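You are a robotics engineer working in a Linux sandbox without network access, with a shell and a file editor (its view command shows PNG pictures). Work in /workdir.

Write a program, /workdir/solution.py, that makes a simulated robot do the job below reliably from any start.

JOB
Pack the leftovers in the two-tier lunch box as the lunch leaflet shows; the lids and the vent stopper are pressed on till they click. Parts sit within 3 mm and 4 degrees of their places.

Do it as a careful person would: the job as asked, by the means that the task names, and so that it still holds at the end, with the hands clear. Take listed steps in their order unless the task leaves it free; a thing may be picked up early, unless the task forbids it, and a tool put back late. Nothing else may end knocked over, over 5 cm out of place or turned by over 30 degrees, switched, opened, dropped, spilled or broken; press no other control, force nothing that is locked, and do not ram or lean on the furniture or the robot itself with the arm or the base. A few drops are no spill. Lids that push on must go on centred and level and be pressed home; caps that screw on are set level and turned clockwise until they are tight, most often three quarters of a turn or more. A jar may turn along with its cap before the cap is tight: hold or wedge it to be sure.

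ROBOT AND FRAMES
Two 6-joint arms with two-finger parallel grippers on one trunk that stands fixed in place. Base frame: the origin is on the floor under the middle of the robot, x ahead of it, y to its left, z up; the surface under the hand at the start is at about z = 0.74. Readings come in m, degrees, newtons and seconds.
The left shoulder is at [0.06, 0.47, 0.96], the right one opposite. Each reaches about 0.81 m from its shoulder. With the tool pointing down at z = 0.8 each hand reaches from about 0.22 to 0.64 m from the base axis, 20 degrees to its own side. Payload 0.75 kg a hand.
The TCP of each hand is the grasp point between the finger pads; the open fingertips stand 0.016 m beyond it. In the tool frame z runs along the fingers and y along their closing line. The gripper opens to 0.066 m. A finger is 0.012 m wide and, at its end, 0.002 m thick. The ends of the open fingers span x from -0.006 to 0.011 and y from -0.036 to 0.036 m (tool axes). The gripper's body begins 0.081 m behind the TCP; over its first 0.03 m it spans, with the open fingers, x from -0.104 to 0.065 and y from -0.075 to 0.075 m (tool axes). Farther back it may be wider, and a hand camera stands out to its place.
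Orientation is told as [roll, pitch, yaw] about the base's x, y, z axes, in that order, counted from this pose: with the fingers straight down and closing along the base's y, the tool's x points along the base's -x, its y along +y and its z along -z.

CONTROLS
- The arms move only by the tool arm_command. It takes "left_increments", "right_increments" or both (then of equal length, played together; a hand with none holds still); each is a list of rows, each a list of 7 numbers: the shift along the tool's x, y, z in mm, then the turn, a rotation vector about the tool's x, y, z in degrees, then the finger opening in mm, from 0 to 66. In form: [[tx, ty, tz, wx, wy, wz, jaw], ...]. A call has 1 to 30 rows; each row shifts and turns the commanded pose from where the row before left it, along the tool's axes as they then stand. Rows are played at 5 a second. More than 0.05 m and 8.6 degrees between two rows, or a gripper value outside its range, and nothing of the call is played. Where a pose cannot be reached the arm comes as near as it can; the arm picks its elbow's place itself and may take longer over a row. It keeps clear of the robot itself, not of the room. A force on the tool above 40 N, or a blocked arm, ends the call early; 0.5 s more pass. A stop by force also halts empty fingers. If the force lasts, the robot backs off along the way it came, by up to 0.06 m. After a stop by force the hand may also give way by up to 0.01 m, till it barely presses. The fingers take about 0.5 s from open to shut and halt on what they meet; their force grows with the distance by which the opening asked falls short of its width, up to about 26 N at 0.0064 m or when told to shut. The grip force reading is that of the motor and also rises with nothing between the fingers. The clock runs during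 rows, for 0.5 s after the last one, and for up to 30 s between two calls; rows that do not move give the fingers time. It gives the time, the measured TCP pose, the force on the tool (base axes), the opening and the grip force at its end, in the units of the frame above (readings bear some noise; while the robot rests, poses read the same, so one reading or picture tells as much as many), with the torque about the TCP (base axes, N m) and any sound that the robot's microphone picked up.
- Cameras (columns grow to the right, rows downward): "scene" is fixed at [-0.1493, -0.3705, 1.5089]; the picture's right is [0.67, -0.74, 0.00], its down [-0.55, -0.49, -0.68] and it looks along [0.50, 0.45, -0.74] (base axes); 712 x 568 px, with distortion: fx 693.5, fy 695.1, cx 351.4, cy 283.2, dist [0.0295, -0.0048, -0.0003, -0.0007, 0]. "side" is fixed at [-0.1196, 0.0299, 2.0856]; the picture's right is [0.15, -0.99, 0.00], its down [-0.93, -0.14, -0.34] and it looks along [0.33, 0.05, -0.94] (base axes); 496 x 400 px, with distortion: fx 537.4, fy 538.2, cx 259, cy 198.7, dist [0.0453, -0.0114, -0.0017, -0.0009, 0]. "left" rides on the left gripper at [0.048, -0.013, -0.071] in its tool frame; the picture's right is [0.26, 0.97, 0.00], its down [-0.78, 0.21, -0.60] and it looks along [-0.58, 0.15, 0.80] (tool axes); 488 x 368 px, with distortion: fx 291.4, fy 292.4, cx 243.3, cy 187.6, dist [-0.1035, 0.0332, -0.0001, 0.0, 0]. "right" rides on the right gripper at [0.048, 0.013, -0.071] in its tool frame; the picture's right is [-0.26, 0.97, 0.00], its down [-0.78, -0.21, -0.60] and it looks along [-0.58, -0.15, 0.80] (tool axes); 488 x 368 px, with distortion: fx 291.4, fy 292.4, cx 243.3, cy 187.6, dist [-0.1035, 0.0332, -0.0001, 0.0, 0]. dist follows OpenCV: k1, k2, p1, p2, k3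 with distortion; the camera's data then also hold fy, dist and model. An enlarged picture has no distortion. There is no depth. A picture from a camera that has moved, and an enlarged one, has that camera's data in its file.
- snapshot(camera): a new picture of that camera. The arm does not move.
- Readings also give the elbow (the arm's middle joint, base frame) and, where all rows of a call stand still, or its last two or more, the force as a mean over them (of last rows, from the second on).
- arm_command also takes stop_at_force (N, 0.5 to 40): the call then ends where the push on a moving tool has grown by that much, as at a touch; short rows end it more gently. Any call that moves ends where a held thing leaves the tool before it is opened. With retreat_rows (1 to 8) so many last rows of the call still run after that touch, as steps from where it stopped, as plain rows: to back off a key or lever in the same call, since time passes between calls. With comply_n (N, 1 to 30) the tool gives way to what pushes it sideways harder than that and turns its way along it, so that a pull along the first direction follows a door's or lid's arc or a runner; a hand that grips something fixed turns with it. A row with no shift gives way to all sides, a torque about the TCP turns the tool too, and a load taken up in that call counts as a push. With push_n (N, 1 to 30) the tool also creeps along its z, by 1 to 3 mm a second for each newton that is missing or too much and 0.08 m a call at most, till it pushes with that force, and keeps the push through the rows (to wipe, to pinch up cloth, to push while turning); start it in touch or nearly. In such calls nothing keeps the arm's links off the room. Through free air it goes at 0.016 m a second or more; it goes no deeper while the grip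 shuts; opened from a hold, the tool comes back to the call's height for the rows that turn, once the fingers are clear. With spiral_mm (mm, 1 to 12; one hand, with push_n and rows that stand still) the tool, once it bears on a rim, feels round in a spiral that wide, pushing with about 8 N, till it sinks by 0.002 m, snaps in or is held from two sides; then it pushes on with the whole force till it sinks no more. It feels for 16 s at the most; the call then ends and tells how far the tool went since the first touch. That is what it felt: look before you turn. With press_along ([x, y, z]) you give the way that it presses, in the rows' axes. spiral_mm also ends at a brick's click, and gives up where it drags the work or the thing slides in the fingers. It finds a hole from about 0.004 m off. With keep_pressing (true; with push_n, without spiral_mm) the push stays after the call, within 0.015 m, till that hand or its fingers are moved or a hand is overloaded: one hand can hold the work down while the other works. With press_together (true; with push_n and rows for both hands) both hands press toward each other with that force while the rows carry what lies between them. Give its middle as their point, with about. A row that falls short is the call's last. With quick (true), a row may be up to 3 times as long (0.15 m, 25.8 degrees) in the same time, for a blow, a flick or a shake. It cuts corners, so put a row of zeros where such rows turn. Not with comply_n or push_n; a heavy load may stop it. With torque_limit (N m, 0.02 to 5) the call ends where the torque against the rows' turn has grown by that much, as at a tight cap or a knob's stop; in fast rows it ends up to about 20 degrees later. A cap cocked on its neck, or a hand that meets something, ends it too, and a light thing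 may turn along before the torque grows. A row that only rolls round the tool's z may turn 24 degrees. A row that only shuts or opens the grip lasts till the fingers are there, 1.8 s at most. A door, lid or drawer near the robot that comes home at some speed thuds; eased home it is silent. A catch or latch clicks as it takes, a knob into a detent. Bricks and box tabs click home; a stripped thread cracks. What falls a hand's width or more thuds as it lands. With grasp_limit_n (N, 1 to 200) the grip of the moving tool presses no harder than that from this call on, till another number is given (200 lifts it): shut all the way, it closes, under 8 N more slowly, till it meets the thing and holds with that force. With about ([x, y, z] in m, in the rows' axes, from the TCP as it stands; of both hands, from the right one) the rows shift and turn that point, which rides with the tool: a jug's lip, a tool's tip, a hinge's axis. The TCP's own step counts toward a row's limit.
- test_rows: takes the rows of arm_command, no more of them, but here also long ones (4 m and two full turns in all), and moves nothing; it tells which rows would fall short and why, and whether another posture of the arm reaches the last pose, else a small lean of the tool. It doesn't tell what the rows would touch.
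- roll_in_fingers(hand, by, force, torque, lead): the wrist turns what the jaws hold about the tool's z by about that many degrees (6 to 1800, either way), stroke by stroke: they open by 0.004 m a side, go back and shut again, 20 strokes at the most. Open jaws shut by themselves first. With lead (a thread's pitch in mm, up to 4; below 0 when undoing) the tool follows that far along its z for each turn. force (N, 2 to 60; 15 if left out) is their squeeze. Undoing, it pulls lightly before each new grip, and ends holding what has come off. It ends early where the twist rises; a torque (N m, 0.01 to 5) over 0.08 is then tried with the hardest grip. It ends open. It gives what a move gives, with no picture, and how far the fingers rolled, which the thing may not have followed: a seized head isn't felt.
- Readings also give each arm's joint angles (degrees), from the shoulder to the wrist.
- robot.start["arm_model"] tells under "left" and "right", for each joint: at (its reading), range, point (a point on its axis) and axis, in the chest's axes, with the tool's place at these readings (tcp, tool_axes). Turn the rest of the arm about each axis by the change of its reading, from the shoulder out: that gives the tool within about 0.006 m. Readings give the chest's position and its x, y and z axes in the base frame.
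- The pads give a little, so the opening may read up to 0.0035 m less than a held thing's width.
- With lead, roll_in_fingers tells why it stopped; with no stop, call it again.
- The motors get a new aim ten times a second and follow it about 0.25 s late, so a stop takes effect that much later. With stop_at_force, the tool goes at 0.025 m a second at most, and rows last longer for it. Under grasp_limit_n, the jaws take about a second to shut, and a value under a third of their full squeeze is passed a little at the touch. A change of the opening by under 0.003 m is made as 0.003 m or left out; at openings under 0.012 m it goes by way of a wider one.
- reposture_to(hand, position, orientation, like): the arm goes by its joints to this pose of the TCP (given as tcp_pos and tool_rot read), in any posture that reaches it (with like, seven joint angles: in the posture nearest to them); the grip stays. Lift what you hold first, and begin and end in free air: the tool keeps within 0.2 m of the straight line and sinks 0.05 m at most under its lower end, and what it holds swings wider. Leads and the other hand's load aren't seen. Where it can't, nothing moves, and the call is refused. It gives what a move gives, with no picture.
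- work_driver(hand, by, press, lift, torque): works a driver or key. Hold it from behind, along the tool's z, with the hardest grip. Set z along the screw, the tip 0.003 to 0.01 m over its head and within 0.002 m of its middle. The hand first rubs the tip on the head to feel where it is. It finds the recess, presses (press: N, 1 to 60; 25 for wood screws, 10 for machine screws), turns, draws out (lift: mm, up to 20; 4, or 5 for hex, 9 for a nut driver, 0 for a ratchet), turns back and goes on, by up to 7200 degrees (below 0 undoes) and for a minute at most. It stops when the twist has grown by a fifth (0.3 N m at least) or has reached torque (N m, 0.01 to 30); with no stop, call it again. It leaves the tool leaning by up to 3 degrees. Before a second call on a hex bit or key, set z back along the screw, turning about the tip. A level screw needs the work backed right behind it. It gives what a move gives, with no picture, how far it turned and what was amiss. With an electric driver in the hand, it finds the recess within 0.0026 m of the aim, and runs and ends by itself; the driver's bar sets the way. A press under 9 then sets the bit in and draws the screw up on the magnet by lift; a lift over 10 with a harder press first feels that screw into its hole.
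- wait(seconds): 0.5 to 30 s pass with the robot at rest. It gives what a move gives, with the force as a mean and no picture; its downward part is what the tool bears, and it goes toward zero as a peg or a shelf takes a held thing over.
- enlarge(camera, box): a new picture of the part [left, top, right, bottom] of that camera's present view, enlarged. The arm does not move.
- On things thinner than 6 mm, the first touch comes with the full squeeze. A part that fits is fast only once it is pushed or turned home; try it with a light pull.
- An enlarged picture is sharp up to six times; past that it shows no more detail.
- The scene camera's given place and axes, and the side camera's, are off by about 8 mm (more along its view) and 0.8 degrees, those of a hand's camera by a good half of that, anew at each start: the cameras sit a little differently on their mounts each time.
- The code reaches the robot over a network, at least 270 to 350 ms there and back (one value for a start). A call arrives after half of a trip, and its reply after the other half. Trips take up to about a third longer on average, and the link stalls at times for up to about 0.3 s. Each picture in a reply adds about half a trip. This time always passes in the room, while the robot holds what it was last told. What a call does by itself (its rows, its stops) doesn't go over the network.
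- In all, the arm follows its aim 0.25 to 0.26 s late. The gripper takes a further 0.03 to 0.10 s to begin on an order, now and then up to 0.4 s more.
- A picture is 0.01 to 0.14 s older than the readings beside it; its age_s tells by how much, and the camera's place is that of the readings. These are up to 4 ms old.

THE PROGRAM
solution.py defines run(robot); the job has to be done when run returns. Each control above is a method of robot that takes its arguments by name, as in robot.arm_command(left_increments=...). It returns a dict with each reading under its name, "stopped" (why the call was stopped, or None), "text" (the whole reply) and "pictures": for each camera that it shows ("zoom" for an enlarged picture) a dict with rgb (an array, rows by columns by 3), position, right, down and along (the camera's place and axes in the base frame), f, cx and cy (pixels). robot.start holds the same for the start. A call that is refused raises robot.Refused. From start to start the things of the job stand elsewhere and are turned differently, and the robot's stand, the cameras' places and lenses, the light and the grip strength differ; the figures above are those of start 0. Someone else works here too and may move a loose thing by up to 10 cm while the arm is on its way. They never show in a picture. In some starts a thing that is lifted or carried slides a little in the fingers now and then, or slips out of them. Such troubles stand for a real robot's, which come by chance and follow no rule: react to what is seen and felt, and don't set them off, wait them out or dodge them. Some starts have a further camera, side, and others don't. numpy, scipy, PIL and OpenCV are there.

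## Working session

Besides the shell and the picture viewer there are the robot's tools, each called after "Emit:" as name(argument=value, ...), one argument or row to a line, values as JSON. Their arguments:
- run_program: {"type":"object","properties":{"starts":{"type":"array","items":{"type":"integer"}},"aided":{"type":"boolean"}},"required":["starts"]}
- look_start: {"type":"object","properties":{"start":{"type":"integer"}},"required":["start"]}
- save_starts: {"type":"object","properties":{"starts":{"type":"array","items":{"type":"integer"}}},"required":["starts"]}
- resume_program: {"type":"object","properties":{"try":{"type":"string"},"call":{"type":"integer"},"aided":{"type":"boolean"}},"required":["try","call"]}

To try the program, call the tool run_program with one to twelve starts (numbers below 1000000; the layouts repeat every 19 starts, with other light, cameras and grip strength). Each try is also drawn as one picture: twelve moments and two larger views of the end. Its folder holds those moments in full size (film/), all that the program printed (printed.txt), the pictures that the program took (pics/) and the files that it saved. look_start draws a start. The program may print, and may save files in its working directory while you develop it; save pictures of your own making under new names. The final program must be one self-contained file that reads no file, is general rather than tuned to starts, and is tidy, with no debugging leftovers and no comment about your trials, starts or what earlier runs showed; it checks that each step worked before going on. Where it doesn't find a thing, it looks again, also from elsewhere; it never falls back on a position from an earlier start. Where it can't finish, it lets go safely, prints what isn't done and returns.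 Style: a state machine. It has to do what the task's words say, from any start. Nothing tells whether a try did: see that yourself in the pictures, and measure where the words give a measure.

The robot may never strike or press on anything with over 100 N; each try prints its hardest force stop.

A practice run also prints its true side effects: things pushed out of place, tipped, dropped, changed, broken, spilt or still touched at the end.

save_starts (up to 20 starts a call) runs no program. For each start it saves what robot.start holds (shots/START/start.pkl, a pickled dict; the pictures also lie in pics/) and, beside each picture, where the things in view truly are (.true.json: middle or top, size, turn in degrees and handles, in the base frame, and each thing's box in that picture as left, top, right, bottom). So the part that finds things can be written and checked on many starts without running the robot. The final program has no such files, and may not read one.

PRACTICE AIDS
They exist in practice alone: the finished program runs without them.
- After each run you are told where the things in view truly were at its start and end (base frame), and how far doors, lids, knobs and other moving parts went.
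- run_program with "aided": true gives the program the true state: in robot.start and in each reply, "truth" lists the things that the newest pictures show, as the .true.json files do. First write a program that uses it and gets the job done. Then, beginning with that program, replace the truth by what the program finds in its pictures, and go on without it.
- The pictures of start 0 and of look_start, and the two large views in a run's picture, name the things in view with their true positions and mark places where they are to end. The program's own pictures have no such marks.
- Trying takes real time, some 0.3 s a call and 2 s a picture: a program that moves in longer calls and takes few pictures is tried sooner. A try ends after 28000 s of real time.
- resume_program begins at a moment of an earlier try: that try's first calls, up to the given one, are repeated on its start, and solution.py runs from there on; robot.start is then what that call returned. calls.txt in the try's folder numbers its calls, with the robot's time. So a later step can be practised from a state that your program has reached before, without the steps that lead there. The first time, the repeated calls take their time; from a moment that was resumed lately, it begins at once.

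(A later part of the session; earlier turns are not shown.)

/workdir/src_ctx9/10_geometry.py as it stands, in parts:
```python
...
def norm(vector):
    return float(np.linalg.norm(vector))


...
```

```bash
cd /workdir && sed -n '359,371p;405,424p' runs/023_start3/dev.txt | cut -c1-200; echo; sed -n '98,120p' runs/023_start15/dev.txt | cut -c1-200; sed -n '382,400p' runs/023_start15/dev.txt | cut -c1-200; cat w/t37.py
```

```text
> plan sauce pot call 506 t=1019
  leg left last cost 3.1 pick [ -0.    20.   173.02] place [429.18 187.48 828.24] [  -0.     20.   -135.89] open 52 cpu 0.4
> preview sauce pot call 506 t=1020
  look 508 cal (-0.2 -0.1 -0.8|0.2 -0.0 -0.1) box (-0.1 -0.2 0.0|-0.0 0.0 0.1) sau:13/19 upp:133/143 +2
  look 510 cal (-0.3 0.0 -0.6|0.1 -0.0 -0.2) box (0.1 -0.4 0.0|-0.0 0.0 0.1) upp:120/121 +1
> approach sauce pot call 510 t=1025
  look 512 cal (0.3 -0.2 0.1|-0.1 -0.1 -0.1) box (0.0 0.0 0.0|0.0 -0.0 0.2) sau:17/33 upp:20/20 +5
  look 514 cal (0.5 -0.1 0.1|-0.1 -0.0 -0.1) box (0.0 0.0 0.0|0.0 -0.0 0.2) sau:29/54 +2
> grasp sauce pot call 514 t=1030
  settle 519 (-0.5 -0.4 -0.5|-0.1 -0.1 -0.1) F [ 1.7 -3.   0. ]
  settle 524 (1.1 -2.0 6.6|-0.4 -0.5 -0.3) F [-4.7  6.8  3.6]
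  SETBACK 1 grasp sauce pot -> search call 526
  gap 65.9 None
  settle 575 (0.0 -0.2 -0.8|0.1 -0.0 -0.0) F [ 1.4 -3.   0. ]
  gap 35.9 (-0.2 0.0 -0.7|0.0 0.0 0.0)
> carry sauce pot call 577 t=1131
  load q0.88 seen0.71 (0.4 0.1 -1.5|-0.0 -0.0 -0.0) gap 35.9
  look 579 cal (0.3 0.5 -0.3|-0.0 0.1 0.1) box (-0.3 0.4 0.0|-0.0 0.0 -0.3) upp:63/92 +1
  load q0.92 seen0.71 (0.3 0.1 -1.5|0.0 0.0 -0.0) gap 35.9
  look 581 cal (0.3 0.5 -0.3|-0.0 0.1 0.1) box (-0.4 -0.1 0.0|-0.0 -0.0 0.0) upp:29/29 +1
> set_down sauce pot call 581 t=1139
  settle 587 (0.1 -0.4 0.4|-0.1 0.2 0.0) F [-2.1  1.6 -0.6]
  settle 591 (0.0 0.1 -0.6|-0.1 -0.1 -0.1) F [ 3.1 -3.   0.6]
  lower 592 entry 43 (-0.1 0.1 0.5|-0.0 0.0 -0.2) F [ 0.   0.4 -0.3]
> release sauce pot call 592 t=1157
> check sauce pot call 595 t=1161
  look 597 cal (0.1 -0.3 -0.8|0.1 -0.0 -0.1) box (0.8 -0.6 0.0|-0.0 0.0 -0.2) upp:123/133 sau:0/32 +3
  look 598 cal (-0.0 0.0 -0.1|0.1 -0.1 -0.1) box (0.8 -0.2 -0.0|-0.0 0.0 -0.3) upp:183/183 sau:0/66 +1
  MISSES sauce pot 0.00 1.00 [435.69 193.48 811.44] [[0.435, 0.191, 0.811], [0.434, -0.106, 0.757]]
  look 600 cal (0.2 -0.1 -0.4|0.0 -0.0 0.1) box (-0.2 -0.3 0.0|-0.0 0.0 -0.1) upp:126/136 sau:27/27 +6
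  look 601 cal (0.1 -0.1 -0.3|-0.0 -0.0 0.1) box (-0.2 -0.2 0.0|0.0 0.0 -0.0) upp:216/225 sau:55/55 +1
  others
> tick_off sauce pot call 601 t=1172

> plan chicken piece call 167 t=380
  leg right last cost 6.2 pick [ 14.   -20.    93.15] place [288.32  88.   769.7 ] [ 14.   -20.    94.72] open 54 cpu 0.6
> preview chicken piece call 170 t=384
  look 172 cal (3.0 0.1 0.1|0.2 -0.5 -0.3) box (-0.3 -0.6 0.0|0.0 -0.0 -0.2) div:1/26 low:89/100 +3
  look 174 cal (3.5 -0.2 -0.2|0.2 -0.4 -0.3) box (-0.2 -0.4 0.0|0.0 -0.0 -0.3)  +4
> approach chicken piece call 174 t=390
  look 176 cal (-1.4 -1.0 -0.7|-0.3 0.3 -0.1) box (0.5 0.9 0.0|-0.0 -0.0 0.1) chi:54/59 low:21/32 +9
  look 178 cal (-2.0 -1.9 -1.3|-0.3 0.0 -0.1) box (0.2 0.7 -0.0|-0.0 -0.0 0.1) chi:80/99 low:35/37 +3
> grasp chicken piece call 178 t=397
  settle 180 (-0.4 -0.3 -0.1|-0.0 0.1 -0.2) F [-1.5 -1.2 -0.7]
  settle 182 (0.2 0.4 -0.1|0.2 0.0 0.1) F [ 3.6  0.4 -2.6]
  gap 29.8 (0.0 0.0 0.0|0.0 0.0 0.0)
> dropped chicken piece call 183 t=405
  SETBACK 1 dropped chicken piece -> search call 186
> search chicken piece call 186 t=409
  look 191 cal (-1.5 -0.6 -0.9|-0.3 0.4 -0.0) box (-0.3 0.4 0.0|0.0 -0.0 0.1)  +12
  look 193 cal (-1.3 -0.9 -1.3|-0.2 0.3 -0.0) box (-0.4 0.4 0.0|0.0 -0.0 0.2)  +8
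  look 195 cal (-1.5 -0.9 -1.3|-0.2 0.3 -0.0) box (-0.5 0.5 0.0|-0.0 -0.0 0.2)  +6
> plan chicken piece call 195 t=424
  leg right last cost 6.1 pick [ 17.  -20.   96.7] place [288.9   88.63 770.57] [ 17.   -20.    94.72] open 54 cpu 0.6
> preview chicken piece call 197 t=426
  look 199 cal (2.8 0.6 0.0|0.2 -0.4 -0.4) box (0.2 -0.9 0.0|0.0 -0.0 -0.3) div:3/20 low:92/101 +3
  look 201 cal (3.4 0.0 0.1|0.2 -0.4 -0.4) box (0.4 -1.4 0.0|0.0 -0.0 -0.3)  +4
  load q1.00 seen0.77 (-1.5 -0.3 -0.2|-0.0 -0.0 -0.0) gap 36.3
  look 572 cal (1.7 0.1 -0.3|0.2 0.1 -0.2) box (0.1 -0.1 0.0|0.0 -0.0 -0.1) upp:44/44 +2
  load q1.00 seen0.79 (-1.7 -0.4 0.1|0.0 -0.0 0.0) gap 36.3
  look 574 cal (2.2 -0.3 0.2|0.3 0.1 -0.2) box (0.1 0.1 -0.0|0.0 -0.0 -0.1)  +2
> set_down sauce pot call 574 t=1105
  settle 580 (0.4 1.4 1.1|0.3 -0.1 0.2) F [4.5 7.7 0. ]
  settle 587 (-0.5 1.2 -2.2|0.1 -0.1 0.3) F [ 3.9  9.7 -0.3]
  lower 588 entry 43 (-1.5 -0.4 0.4|-0.1 0.3 -0.0) F [ 1.9  3.4 -0.5]
> release sauce pot call 588 t=1127
> check sauce pot call 591 t=1130
  look 595 cal (-0.3 -0.6 -1.8|0.0 0.1 -0.0) box (0.6 1.2 0.0|-0.0 0.0 0.4) upp:143/143 sau:0/30 +6
  look 596 cal (-0.3 -0.6 -1.7|0.1 0.1 -0.0) box (0.6 1.2 0.0|-0.0 -0.0 0.5) upp:257/259 sau:0/62 +1
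  MISSES sauce pot 0.00 1.00 [346.7   90.63 811.56] [[0.347, 0.091, 0.811], [0.384, -0.206, 0.757]]
  look 599 cal (-0.0 0.1 -0.7|0.1 0.0 0.0) box (0.1 0.3 -0.0|-0.0 0.0 0.0) upp:143/143 sau:28/28 +8
  look 600 cal (-0.2 -0.1 -0.7|0.2 -0.0 0.0) box (0.2 0.3 0.0|-0.0 0.0 -0.0) upp:219/219 sau:58/58 +1
  OFF sauce pot [-49.8  29.   10. ] yaw 0.0 TRUE [-49.6  29.4  10. ] yaw 0 tilt 0
  others sau [-49.8  29.   10. ] [-49.6  29.4  10. ] ;
> plan sauce pot call 600 t=1143
  leg left last cost 0.0 pick [-0.    0.    5.39] place [351.05  91.66 830.57] [ -0.    -0.   -10.18] open 52 cpu 0.4
from series import *
# t37.py start:call ... -> enlarged crops of the step's thing in the look at this call
ims=[]
def crop(v,t,size=390,wide=1.0):
    px=v.project(t.points); c=(px.min(0)+px.max(0))/2; half=np.ptp(px,axis=0).max()*.8*wide; scale=size/2/half
    s=Sighting(v,t,5); im=draw(v,[t],scale,[s],hid=False); c=((c+.5)*scale).astype(int); h=size//2
    return cv2.warpAffine(im,np.float32([[1,0,h-c[0]],[0,1,h-c[1]]]),(size,size))
if __name__=='__main__':
  for a in sys.argv[1:]:
    st,n=a.split(':'); r=Run('runs/'+(st if '_' in st else '021_start'+st)); n=int(n)
    S=[S for S in r.series if any(l['n']==n for l in S['looks'])][0]
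    for e,l in r.replay(S):
        if l['n']==n: break
    t=r.thing; v=e.views[-1]; im=crop(v,t)
    c=v.project(apply(t.pose,t.kind.points.mean(0))).round().astype(int); print(a,t.kind.name,'rgb',v.rgb[c[1],c[0]],'hsv',[round(float(h[c[1],c[0]]),2) for h in v.hsv])
    cv2.putText(im,'%s %s %.2f'%(a,S['state'],agreement([Sighting(v,t,3)])[0]),(3,16),0,.6,(255,0,255),2); ims.append(im)
  ims+=[ims[0]*0]*(-len(ims)%4)
  cv2.imwrite('w/a.png',np.vstack([np.hstack(ims[i:i+4]) for i in range(0,len(ims),4)]))
```

```bash
cd /workdir && cat src/40_vision.py
```

```text
# ---------------------------------------------------------------- seeing

# For each colour, the ranges of hue (degrees), saturation and brightness: score 0, 1, 1, 0 at the four marks.
ANY = (-999, -998, 998, 999)
COLOURS = {
    "teal": ((140, 160, 200, 215), (0.12, 0.35, 2, 3), (0.03, 0.08, 2, 3)),
    "cream": ((34, 39, 90, 120), (0.03, 0.08, 0.28, 0.42), (0.25, 0.4, 2, 3)),
    "orange": ((5, 14, 28, 35), (0.48, 0.62, 2, 3), (0.1, 0.2, 2, 3)),
    "roast": ((5, 18, 39, 44), (0.3, 0.66, 2, 3), (0.05, 0.12, 2, 3)),
    "green": ((45, 58, 120, 150), (0.05, 0.2, 2, 3), (0.02, 0.06, 0.55, 0.8)),
    "rice": ((28, 36, 65, 90), (0.035, 0.1, 0.28, 0.42), (0.12, 0.25, 2, 3)),
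    "sauce": ((38, 43, 65, 80), (0.2, 0.42, 2, 3), (0.25, 0.45, 2, 3)),
    "yellow": ((36, 43, 62, 75), (0.45, 0.62, 2, 3), (0.18, 0.32, 2, 3)),
    "pink": ((-55, -40, -8, 2), (0.25, 0.45, 2, 3), (0.15, 0.3, 2, 3)),
    "purple": ((-70, -45, 0, 14), (0.12, 0.28, 2, 3), (0.02, 0.06, 0.5, 0.7)),
    "plain": (ANY, (-2, -1, 0.15, 0.36), (0.12, 0.25, 2, 3)),
    "black": (ANY, ANY, (-2, -1, 0.15, 0.45)),
    "amber": ((5, 14, 42, 55), (0.15, 0.6, 2, 3), (0.1, 0.2, 2, 3)),
    "brown": ((-20, 0, 80, 150), ANY, (0.02, 0.05, 2, 3)),
    "pale": ((20, 35, 120, 165), (-2, -1, 0.4, 0.6), (0.05, 0.12, 2, 3)),
    "maroon": ((-55, -40, 2, 18), (0.15, 0.35, 2, 3), (0.02, 0.06, 2, 3)),
}
# With only the box behind it, a thing is still told by a wider range when it glares or lies in deep shade. The cream
# tier is then followed by the bright line of its rim.
IN_THE_BOX = {"orange": "amber", "roast": "brown", "rice": "pale", "pink": "maroon", "cream": "rim"}
GAMMA = 2.2
# Further ranges for colours that glare or lie in the hand's shade.
OTHER_LIGHT = {
    "sauce": ((28, 33, 60, 70), (0.45, 0.55, 2, 3), (0.08, 0.15, 0.55, 0.65)),
    "purple": ((-70, -45, 25, 35), (0.22, 0.3, 0.62, 0.72), (0.02, 0.05, 0.3, 0.42)),
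    "cream": (ANY, (-2, -1, 0.1, 0.2), (0.86, 0.94, 2, 3)),
    "orange": ((5, 14, 50, 58), (0.5, 0.65, 2, 3), (0.93, 0.97, 2, 3)),
    "amber": ((5, 14, 65, 75), (0.16, 0.3, 2, 3), (0.93, 0.97, 2, 3)),
}


def sample(image, pixels, outside=0.0):
    pixels = np.asarray(pixels, np.float32)
    return cv2.remap(image, pixels[..., 0], pixels[..., 1], cv2.INTER_LINEAR, borderValue=outside)


def white_balance(pictures):
    """Gains that make the commonest near-grey of the pictures neutral."""
    pixels = np.vstack([picture["rgb"][::2, ::2].reshape(-1, 3) for picture in pictures]).astype(float)
    pixels = np.log(pixels[(pixels.max(1) < 245) & (pixels.min(1) > 60)])
    edges = np.arange(-0.18, 0.181, 0.006)
    counts = np.histogram2d(pixels[:, 0] - pixels[:, 1], pixels[:, 2] - pixels[:, 1], (edges, edges))[0]
    red, blue = np.unravel_index(ndimage.gaussian_filter(counts, 2).argmax(), counts.shape)
    return np.exp(-np.array([edges[red] + 0.003, 0.0, edges[blue] + 0.003])).astype(np.float32)


class View:
    """A picture of a hand camera, with the arm's readings at the time."""

    def __init__(self, arm, picture, things=()):
        self.arm, self.gap, self.things = arm, arm.gap, things
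        self.rgb = cv2.GaussianBlur(picture["rgb"].astype(np.float32) / 255, (0, 0), 0.7)
        self.light = cv2.GaussianBlur((picture["rgb"].astype(np.float32) / 255) ** GAMMA, (0, 0), 0.7)
        self.focus, self.middle = picture["f"], np.array([picture["cx"], picture["cy"]])
        self.q = arm.solve(camera_pose(picture) @ inverse(arm.mount), arm.q)
        self.load = arm.gravity(self.q)
        self.jitter = np.zeros(6)
        self.scores, self.known = {}, (None, None)
        self.hidden = np.zeros(self.rgb.shape[:2], np.float32)

    def hide_fingers(self):
        mount = inverse(self.arm.mount @ small_pose(self.arm.error[10:]))
        for sign in (1, -1):
            for lengths in ((0, 54), (52, 62, 68)):
                self.cover(self.pixels(apply(mount, finger(self.gap, sign, lengths))), 2)

    def cover(self, pixels, margin):
        hull = cv2.convexHull(np.clip(pixels, -9000, 9000).round().astype(np.int32))
        cv2.fillConvexPoly(self.hidden, hull, 1.0)
        cv2.polylines(self.hidden, [hull], True, 1.0, 2 * margin)

    def blocked(self, points, own):
        """Which points of the thing own lie behind other things."""
        behind = np.zeros(len(points), bool)
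        for thing in self.things:
            if thing is own:
                continue
            ends = apply(inverse(thing.pose), np.vstack([points, self.camera[:3, 3]]))
            low, high, heights = ends.min(0), ends.max(0), ends @ DIRECTIONS.T
            rise = heights[-1] - heights[:-1] + 1e-12
            for least, most, offsets in thing.kind.solids:
                if np.all(least < high) and np.all(most > low):
                    crossing = (offsets - heights[:-1]) / rise
                    enters, leaves = np.where(rise < 0, crossing, -9).max(1), np.where(rise > 0, crossing, 1).min(1)
                    behind |= (enters > 0.02) & (enters < leaves)
        return behind

    @property
    def camera(self):
        key = self.arm.error.tobytes() + self.jitter.tobytes()
        if key != self.known[0]:
            self.known = key, displaced(self.arm.true_camera(self.q, self.load, self.arm.error), self.jitter)
        return self.known[1]

    def pixels(self, local):
        return self.middle + self.focus * local[..., :2] / np.maximum(local[..., 2:], 1e-3)

    def project(self, points):
        return self.pixels(apply(inverse(self.camera), points))

    def gradient(self, points, normals):
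        """By how many pixels a point moves along a normal in the picture, per metre along each base axis."""
        local = apply(inverse(self.camera), points)
        slant = (local[:, :2] * normals).sum(1) / local[:, 2]
        return (np.c_[normals, -slant] * (self.focus / local[:, 2:])) @ self.camera[:3, :3].T

    @cached_property
    def hsv(self):
        # A channel that is nearly clipped says little about the cast, and bright colours come out paler.
        gains = 1 + (self.arm.balance - 1) * np.clip((1 - self.rgb) / 0.15, 0, 1)
        hue, saturation, value = cv2.split(cv2.cvtColor(self.rgb * gains, cv2.COLOR_RGB2HSV))
        return (hue + 90) % 360 - 90, saturation / (1.55 - 0.8 * value), value

    def score(self, colour):
        if colour not in self.scores:
            scores = [np.prod([np.interp(channel, marks, (0, 1, 1, 0)) for channel, marks in zip(self.hsv, ranges)], 0)
                      for ranges in (COLOURS[colour], OTHER_LIGHT.get(colour)) if ranges]
            self.scores[colour] = np.max(scores, 0).astype(np.float32)
        return self.scores[colour]


def outline(view, thing, spacing=4.0):
    """Model points along the outline of a thing in a view, with their pixels and outward normals."""
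    kind, where = thing.kind, thing.pose
    hulls, found = [], [np.empty((0, 8))]
    for points in [RIM] if thing.colour == "rim" else kind.parts:
        local = apply(inverse(view.camera) @ where, points)
        if local[:, 2].min() < 0.015:
            continue
        pixels = view.pixels(local)
        hull = cv2.convexHull(pixels.astype(np.float32), returnPoints=False).ravel()
        following = np.roll(hull, -1)
        sides = pixels[following] - pixels[hull]
        lengths = np.linalg.norm(sides, axis=1) + 1e-9
        normals = sides[:, ::-1] * (1, -1) / lengths[:, None]
        ends = np.cumsum(lengths)
        count = int(np.clip(ends[-1] / spacing, 24, 300))
        marks = (np.arange(count) + 0.5) * ends[-1] / count
        side = np.searchsorted(ends, marks)
        share = (1 - (ends[side] - marks) / lengths[side])[:, None]
        model = points[hull[side]] * (1 - share) + points[following[side]] * share
        found.append(np.c_[model, view.project(apply(where, model)), normals[side], np.full(count, len(hulls))])
        hulls.append((normals, (normals * pixels[hull]).sum(1)))
    found = np.vstack(found)
    for index, (normals, offsets) in enumerate(hulls):
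        found = found[(found[:, 7] == index) | ((found[:, 3:5] @ normals.T - offsets).max(1) > 1.5)]
    found = found[found[:, 2] > kind.crest]
    if kind.glossy:
        slant = ((view.middle - found[:, 3:5]) * found[:, 5:7]).sum(1) / view.focus
        facing = np.c_[found[:, 5:7], slant] @ view.camera[2, :3]
        found = found[(facing > -0.02) | (facing < -0.35)]
    return found[:, :3], found[:, 3:5], found[:, 5:7]


PLAIN_SHARE, BAND_CONTRAST = 0.25, 0.03


def steepness(light, edges, colour):
    """How fast lines of colour samples change across their edges; mere shading of the inner colour counts little."""
    change = np.gradient(light, axis=1)
    if colour == "cream":  # the lit rim is brighter than both the wall and what lies beyond
        return np.maximum(-change[..., 2], 0)
    rows = np.arange(len(light))[:, None]
    inner, outer = (light[rows, np.clip(edges[:, None] + span, 0, light.shape[1] - 1)].mean(1)
                    for span in (np.arange(-6, -1), np.arange(3, 8)))
    other = outer - inner * ((outer * inner).sum(1) / ((inner ** 2).sum(1) + 1e-9))[:, None]
    other /= np.linalg.norm(other, axis=1)[:, None] + 1e-9
    return np.maximum((change * other[:, None]).sum(2), 0) + PLAIN_SHARE * np.linalg.norm(change, axis=2)


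def find_edges(view, colour, lines, steps, hidden, reach):
    """Along each line of pixels: how clearly a colour ends, and at which of the steps."""
    width = int(max(4, reach))
    sums = np.cumsum(sample(view.score(colour), lines), 1)
    drop = (2 * sums[:, width:-width] - sums[:, :-2 * width] - sums[:, 2 * width:]) / width
    drop[hidden[:, width:-width]] = 0
    best = width + (drop * np.exp(-0.5 * (steps[width:-width] / reach) ** 2)).argmax(1)
    # The colours tell which edge it is; the steepest change of the picture tells just where it lies.
    slope = steepness(sample(view.light, lines), best, colour)
    return drop[np.arange(len(lines)), best - width], peaks(slope, steps, steps[best] + 0.25)


def find_bands(view, pixels, normals, steps, hidden, reach, breadth):
    """Likewise for a band of some breadth that is brighter than both its sides."""
    def rise(side):
        ends = [steps + side * np.maximum(breadth[:, None] / 2, 1.0) + ahead for ahead in (-0.75, 0.75)]
        before, after = (sample(view.rgb, pixels[:, None] + end[..., None] * normals[:, None]) for end in ends)
        return np.maximum(side * (before - after) / (before + after + 0.1), 0)

    band = np.sqrt((rise(-1) * rise(1)).max(2)) / BAND_CONTRAST
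    band[hidden] = 0
    best = (np.sqrt(band) * np.exp(-0.5 * (steps / reach) ** 2)).argmax(1)
    return band[np.arange(len(band)), best], peaks(band, steps, steps[best])


def peaks(curves, steps, guesses):
    weights = curves.astype(float) ** 4 * np.exp(-0.5 * (steps - guesses[:, None]) ** 2) + 1e-30
    return (weights * steps).sum(1) / weights.sum(1)


class Sighting:
    """The edges of one thing in one view, sought within reach pixels of where it is expected."""

    def __init__(self, view, thing, reach):
        self.view, self.thing, self.swell = view, thing, 0.0
        points, pixels, normals = outline(view, thing)
        span = 2 * reach + max(4, reach)
        steps = np.arange(-span, span + 1) / 2
        lines = pixels[:, None] + steps[:, None] * normals[:, None]
        self.seen, self.visible = 0.0, 0
        self.points, self.normals, self.offsets = points[:0], normals[:0], np.empty(0)
        hidden = ndimage.maximum_filter1d(sample(view.hidden, lines, 1.0) > 0.1, 7, 1) if len(points) else np.True_
        if hidden.all():
            return
        world = apply(thing.pose, points)
        if thing.colour == "rim":
            breadth = WALL * MM * np.linalg.norm(view.gradient(world, normals)[:, :2], axis=1)
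            strength, shift = find_bands(view, pixels, normals, steps, hidden, reach, breadth)
        else:
            strength, shift = find_edges(view, thing.colour, lines, steps, hidden, reach)
        visible = ~hidden[:, span] & ~view.blocked(world, thing)
        good = visible & (strength > 0.25)
        self.seen, self.visible = visible.mean(), visible.sum()
        self.points, self.normals = points[good], normals[good]
        self.offsets = (pixels[good] * normals[good]).sum(1) + shift[good]

    def misses(self):
        """Distance of each edge from the outline in pixels, the edge's place, and its pixels per metre there."""
        world = apply(self.thing.pose, self.points)
        miss = (self.view.project(world) * self.normals).sum(1) - self.offsets + self.swell
        return miss, world, self.view.gradient(world, self.normals)

    def noise(self, gradient, blur=1.0):
        return np.hypot(0.5 * blur, self.thing.kind.roughness * np.linalg.norm(gradient, axis=1).mean())

    def agreeing(self):
        """How many of the visible places on the outline have their edge close by."""
        if not len(self.points):
            return 0
        miss, _, gradient = self.misses()
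        noise, miss = self.noise(gradient), miss - self.swell
        return int((np.abs(miss - np.clip(np.median(miss), -1.5 * noise, 1.5 * noise)) < 2.5 * noise).sum())


def displaced(a, twist):
    """Pose a, shifted and turned about its own origin along the base axes."""
    return pose(a[:3, 3] + twist[:3], turn(twist[3:]) @ a[:3, :3])


class Belief:
    """By how much some things that move as one may be off their poses, along and about the axes of a frame."""

    def __init__(self, things, spread, frame=None):
        self.expected = {thing: thing.pose for thing in things}
        self.spread, self.offset = spread, np.zeros(6)
        self.frame = pose(things[0].middle) if frame is None else frame

    def move(self, step):
        self.offset = self.offset + step
        for thing, expected in self.expected.items():
            thing.pose = self.frame @ small_pose(self.offset) @ inverse(self.frame) @ expected


JITTER = np.r_[[0.3 * MM] * 3, [0.06 * DEG] * 3]


def adjust(sightings, beliefs, arms=(), blur=1.0, rounds=3):
    """Moves the things that have a belief, and the calibration of the arms, till the outlines lie on the edges."""
    sightings = [s for s in sightings if len(s.points) > 3]
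    views = [view for view in dict.fromkeys(s.view for s in sightings) if view.arm in arms]
    views = views if len(views) > 1 else []
    owners = {thing: belief for belief in beliefs for thing in belief.expected}
    columns, size = {}, 0
    for group, width in ((beliefs, 6), (arms, 16), (views, 6), (sightings, 1)):
        for member in group:
            columns[member] = np.arange(size, size + width)
            size += width
    for _ in range(rounds):
        spread, offset = np.ones(size), np.zeros(size)
        for belief in beliefs:
            spread[columns[belief]], offset[columns[belief]] = belief.spread, belief.offset
        for arm in arms:
            spread[columns[arm]], offset[columns[arm]] = arm.spread, arm.error - arm.expected
        for view in views:
            spread[columns[view]], offset[columns[view]] = JITTER, view.jitter
        levers = {view: view.arm.camera_levers(view.q, view.load) for view in {s.view for s in sightings}}
        normal, pull = np.zeros((size, size)), np.zeros(size)
        for s in sightings:
            miss, world, gradient = s.misses()
            noise = s.noise(gradient, blur)
            spread[columns[s]], offset[columns[s]] = noise, s.swell
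            parts = {s: np.ones((len(miss), 1))}
            if s.thing in owners:
                belief = owners[s.thing]
                pivot, axes = apply(belief.frame, belief.offset[:3]), belief.frame[:3, :3]
                parts[belief] = np.c_[gradient @ axes, np.cross(world - pivot, gradient) @ axes]
            moved = -np.c_[gradient, np.cross(world - s.view.camera[:3, 3], gradient)]
            if s.view in views:
                parts[s.view] = moved
            if s.view.arm in arms:
                parts[s.view.arm] = moved @ levers[s.view]
            jacobian, index = np.hstack(list(parts.values())), np.concatenate([columns[member] for member in parts])
            # Neighbouring edges err alike, so a long outline counts for less than its length.
            weight = min(1.0, 3 / np.sqrt(len(miss))) / (noise ** 2 + 0.5 * miss ** 2)
            normal[np.ix_(index, index)] += jacobian.T @ (jacobian * weight[:, None])
            pull[index] += jacobian.T @ (weight * miss)
        spread = np.maximum(spread, 1e-9)
        step = -spread * np.linalg.solve(normal * np.outer(spread, spread) + np.eye(size),
                                         pull * spread + offset / spread)
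        for belief in beliefs:
            belief.move(step[columns[belief]])
        for arm in arms:
            arm.error = arm.error + step[columns[arm]]
        for view in views:
            view.jitter += step[columns[view]]
        for s in sightings:
            s.swell += step[columns[s]][0]


def leeway(shift, height=0.0, yaw=0.0, tilt=0.0):
    """Spread of a pose from mm and degrees."""
    return np.r_[shift * MM, shift * MM, height * MM, tilt * DEG, tilt * DEG, yaw * DEG]


def agreement(sightings):
    """Share of the visible outline that lies on edges, and how many whole outlines are visible."""
    return (sum(s.agreeing() for s in sightings) / max(1, sum(s.visible for s in sightings)),
            sum(s.seen for s in sightings))


def fit(thing, views, spread, reaches=(12, 6, 3, 3), frame=None):
    """Draws a thing onto its edges and returns the agreement."""
    beliefs = [Belief([thing], spread, frame)]
    for reach in reaches:
        sightings = [Sighting(view, thing, reach) for view in views]
        adjust(sightings, beliefs, blur=max(1.0, reach / 3), rounds=2)
    return agreement(sightings)


def patches(views, kind, rest, middle, radius, covers=(), cover_score=0.0):
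    """Places near middle where the views show a patch of a kind's colour and shape, the clearest first.

    Where the things in covers stand, the colour is taken to match by cover_score.
    """
    points = apply(rest, kind.points)
    size = np.ptp(points[:, :2], axis=0)
    cell = float(np.clip(np.sqrt(size.prod()) / 16, 2 * MM, 10 * MM))
    half = int(norm(size) / 2 / cell) + 5
    ticks = np.arange(-int(radius / cell) - half, int(radius / cell) + half + 1) * cell
    wide = np.linalg.norm(points[:, :2], axis=1)
    level = points[wide > 0.97 * wide.max(), 2]
    grid = np.stack(np.meshgrid(middle[0] + ticks, middle[1] + ticks, middle[2] + (level.mean() + level.max()) / 2),
                    -1)[:, :, 0]
    colour, weight = np.zeros((2, *grid.shape[:2]), np.float32)
    for view in views:
        ray = view.camera[:3, 3] - grid
        steep = np.clip(3 * (ray[..., 2] / np.linalg.norm(ray, axis=2) - 0.45), 0, 1).astype(np.float32)
        pixels = view.project(grid)
        clear = steep * (1 - sample(view.hidden, pixels, 1.0))
        colour += clear * sample(view.score(kind.colour), pixels)
        weight += clear
    known = (weight > 0.05).astype(np.float32)
    colour = known * colour / np.maximum(weight, 0.05)
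    for thing in covers:
        corners = (thing.points[:, :2] - grid[0, 0, :2]) / cell
        cv2.fillConvexPoly(colour, cv2.convexHull(corners.round().astype(np.int32)), cover_score)
    yaws = np.arange(0, kind.period, max(4 * DEG, 3 * cell / size.max())) if kind.period else np.zeros(1)
    responses = []
    for yaw in yaws:
        inner = np.zeros((2 * half + 1,) * 2, np.uint8)
        corners = (points @ turn(UP * yaw).T)[:, :2] / cell + half
        cv2.fillConvexPoly(inner, cv2.convexHull(corners.round().astype(np.int32)), 1)
        ring = cv2.dilate(inner, cv2.getStructuringElement(cv2.MORPH_ELLIPSE, (9, 9))) - inner
        means = []
        for mask in (inner, ring):
            kernel = (mask / mask.sum()).astype(np.float32)
            share = cv2.filter2D(known, -1, kernel)
            means.append((cv2.filter2D(colour, -1, kernel) / np.maximum(share, 0.01), share))
        responses.append((means[0][0] - means[1][0]) * np.clip(2 * np.minimum(means[0][1], means[1][1]) - 0.2, 0, 1))
    response = np.max(responses, 0)
    peak = (response == ndimage.maximum_filter(response, int(max(size.min(), 25 * MM) / cell) | 1)) & (response > 0.15)
    peak &= np.linalg.norm(grid[..., :2] - middle[:2], axis=2) <= radius
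    order = sorted(zip(*np.nonzero(peak)), key=lambda at: -response[at])
    return [flat_pose(*grid[at][:2], middle[2], yaws[np.argmax([r[at] for r in responses])]) @ rest for at in order]
```

```bash
cd /workdir && cat > w/t62.py <<'E'
"""error of the check measurement and scatter of legs, by kind"""
import re,sys,collections
import numpy as np
E=collections.defaultdict(list); S=collections.defaultdict(list)
for d in sys.argv[1:]:
    short=True; fresh=False
    for l in open(d+'/dev.txt'):
        if l.startswith('  leg'): short=True; fresh=True
        if l.startswith('> preview'): short=False
        m=re.match(r'  (OFF|RESULT) (.*?) \[(.*?)\] yaw (\S+) TRUE \[(.*?)\] yaw (\S+)',l)
        if m:
            p=np.array(m.group(3).split(),float); t=np.array(m.group(5).split(),float); k=m.group(2)
            s=np.sign(p[:2]) if abs(p[0])>20 else np.ones(2); nom=s*(51,31) if abs(p[0])>20 else 0
            E[k].append((p-t)[:2]*s)
            if fresh: S[k,'S' if short else 'L'].append((p[:2]-nom)*s)
            fresh=False
for k,v in E.items():
    v=np.array(v); print(k.ljust(14),len(v),'vis-true mean',v.mean(0).round(2),'sd',v.std(0).round(2),'max',np.linalg.norm(v,axis=1).max().round(1))
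for k,v in sorted(S.items()):
    v=np.array(v); n=np.linalg.norm(v,axis=1); print(str(k).ljust(24),len(v),'mean',v.mean(0).round(2),'sd',v.std(0).round(2),'<1.4: %.2f <1.7: %.2f'%((n<1.4).mean(),(n<1.7).mean()))
E
python3 w/t62.py runs/023_* runs/022_* runs/021_*
```

```text
divider        40 vis-true mean [0.12 0.24] sd [0.51 0.67] max 1.6
chicken piece  66 vis-true mean [ 0.06 -0.16] sd [0.73 0.48] max 2.0
spinach clump  55 vis-true mean [ 0.26 -0.23] sd [0.67 0.64] max 2.0
rice ball      53 vis-true mean [-0.2  -0.33] sd [0.62 0.77] max 2.3
upper tier     31 vis-true mean [0.24 0.08] sd [1.05 0.86] max 4.3
sauce pot      58 vis-true mean [0.06 0.06] sd [0.44 0.6 ] max 2.6
closed pot     55 vis-true mean [0.11 0.22] sd [0.72 0.8 ] max 2.4
fluted cup     97 vis-true mean [-0.35 -0.11] sd [0.44 0.45] max 1.5
plum           54 vis-true mean [-5.11  3.25] sd [69.77 53.45] max 350.2
('chicken piece', 'L')   40 mean [-0.02 -0.74] sd [1.23 0.92] <1.4: 0.53 <1.7: 0.60
('chicken piece', 'S')   26 mean [ 0.01 -1.36] sd [0.57 1.35] <1.4: 0.42 <1.7: 0.54
('closed pot', 'L')      45 mean [0.55 0.3 ] sd [1.03 1.46] <1.4: 0.47 <1.7: 0.58
('closed pot', 'S')      10 mean [-0.08 -0.63] sd [0.5  1.34] <1.4: 0.60 <1.7: 0.70
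('divider', 'L')         40 mean [-0.01  0.29] sd [0.41 0.61] <1.4: 1.00 <1.7: 1.00
('fluted cup', 'L')      57 mean [-0.04 -0.32] sd [0.95 1.09] <1.4: 0.65 <1.7: 0.75
('fluted cup', 'S')      40 mean [-1.    0.88] sd [1.34 1.03] <1.4: 0.42 <1.7: 0.50
('plum', 'L')            51 mean [ 0.84 -0.55] sd [1.99 1.67] <1.4: 0.41 <1.7: 0.51
('rice ball', 'L')       40 mean [-0.3  -0.23] sd [1.04 0.98] <1.4: 0.60 <1.7: 0.75
('rice ball', 'S')       13 mean [ 0.06 -0.36] sd [0.78 1.09] <1.4: 0.54 <1.7: 0.77
('sauce pot', 'L')       41 mean [ 0.03 -0.12] sd [0.77 1.06] <1.4: 0.68 <1.7: 0.73
('sauce pot', 'S')       17 mean [ 1.01 -0.14] sd [0.96 0.63] <1.4: 0.53 <1.7: 0.53
('spinach clump', 'L')   53 mean [-0.47 -0.51] sd [1.13 1.05] <1.4: 0.43 <1.7: 0.60
('spinach clump', 'S')   2 mean [ 0.1 -1. ] sd [0.2 1.2] <1.4: 0.50 <1.7: 0.50
('upper tier', 'L')      31 mean [ 0.03 -0.12] sd [1.05 0.97] <1.4: 0.61 <1.7: 0.77
```

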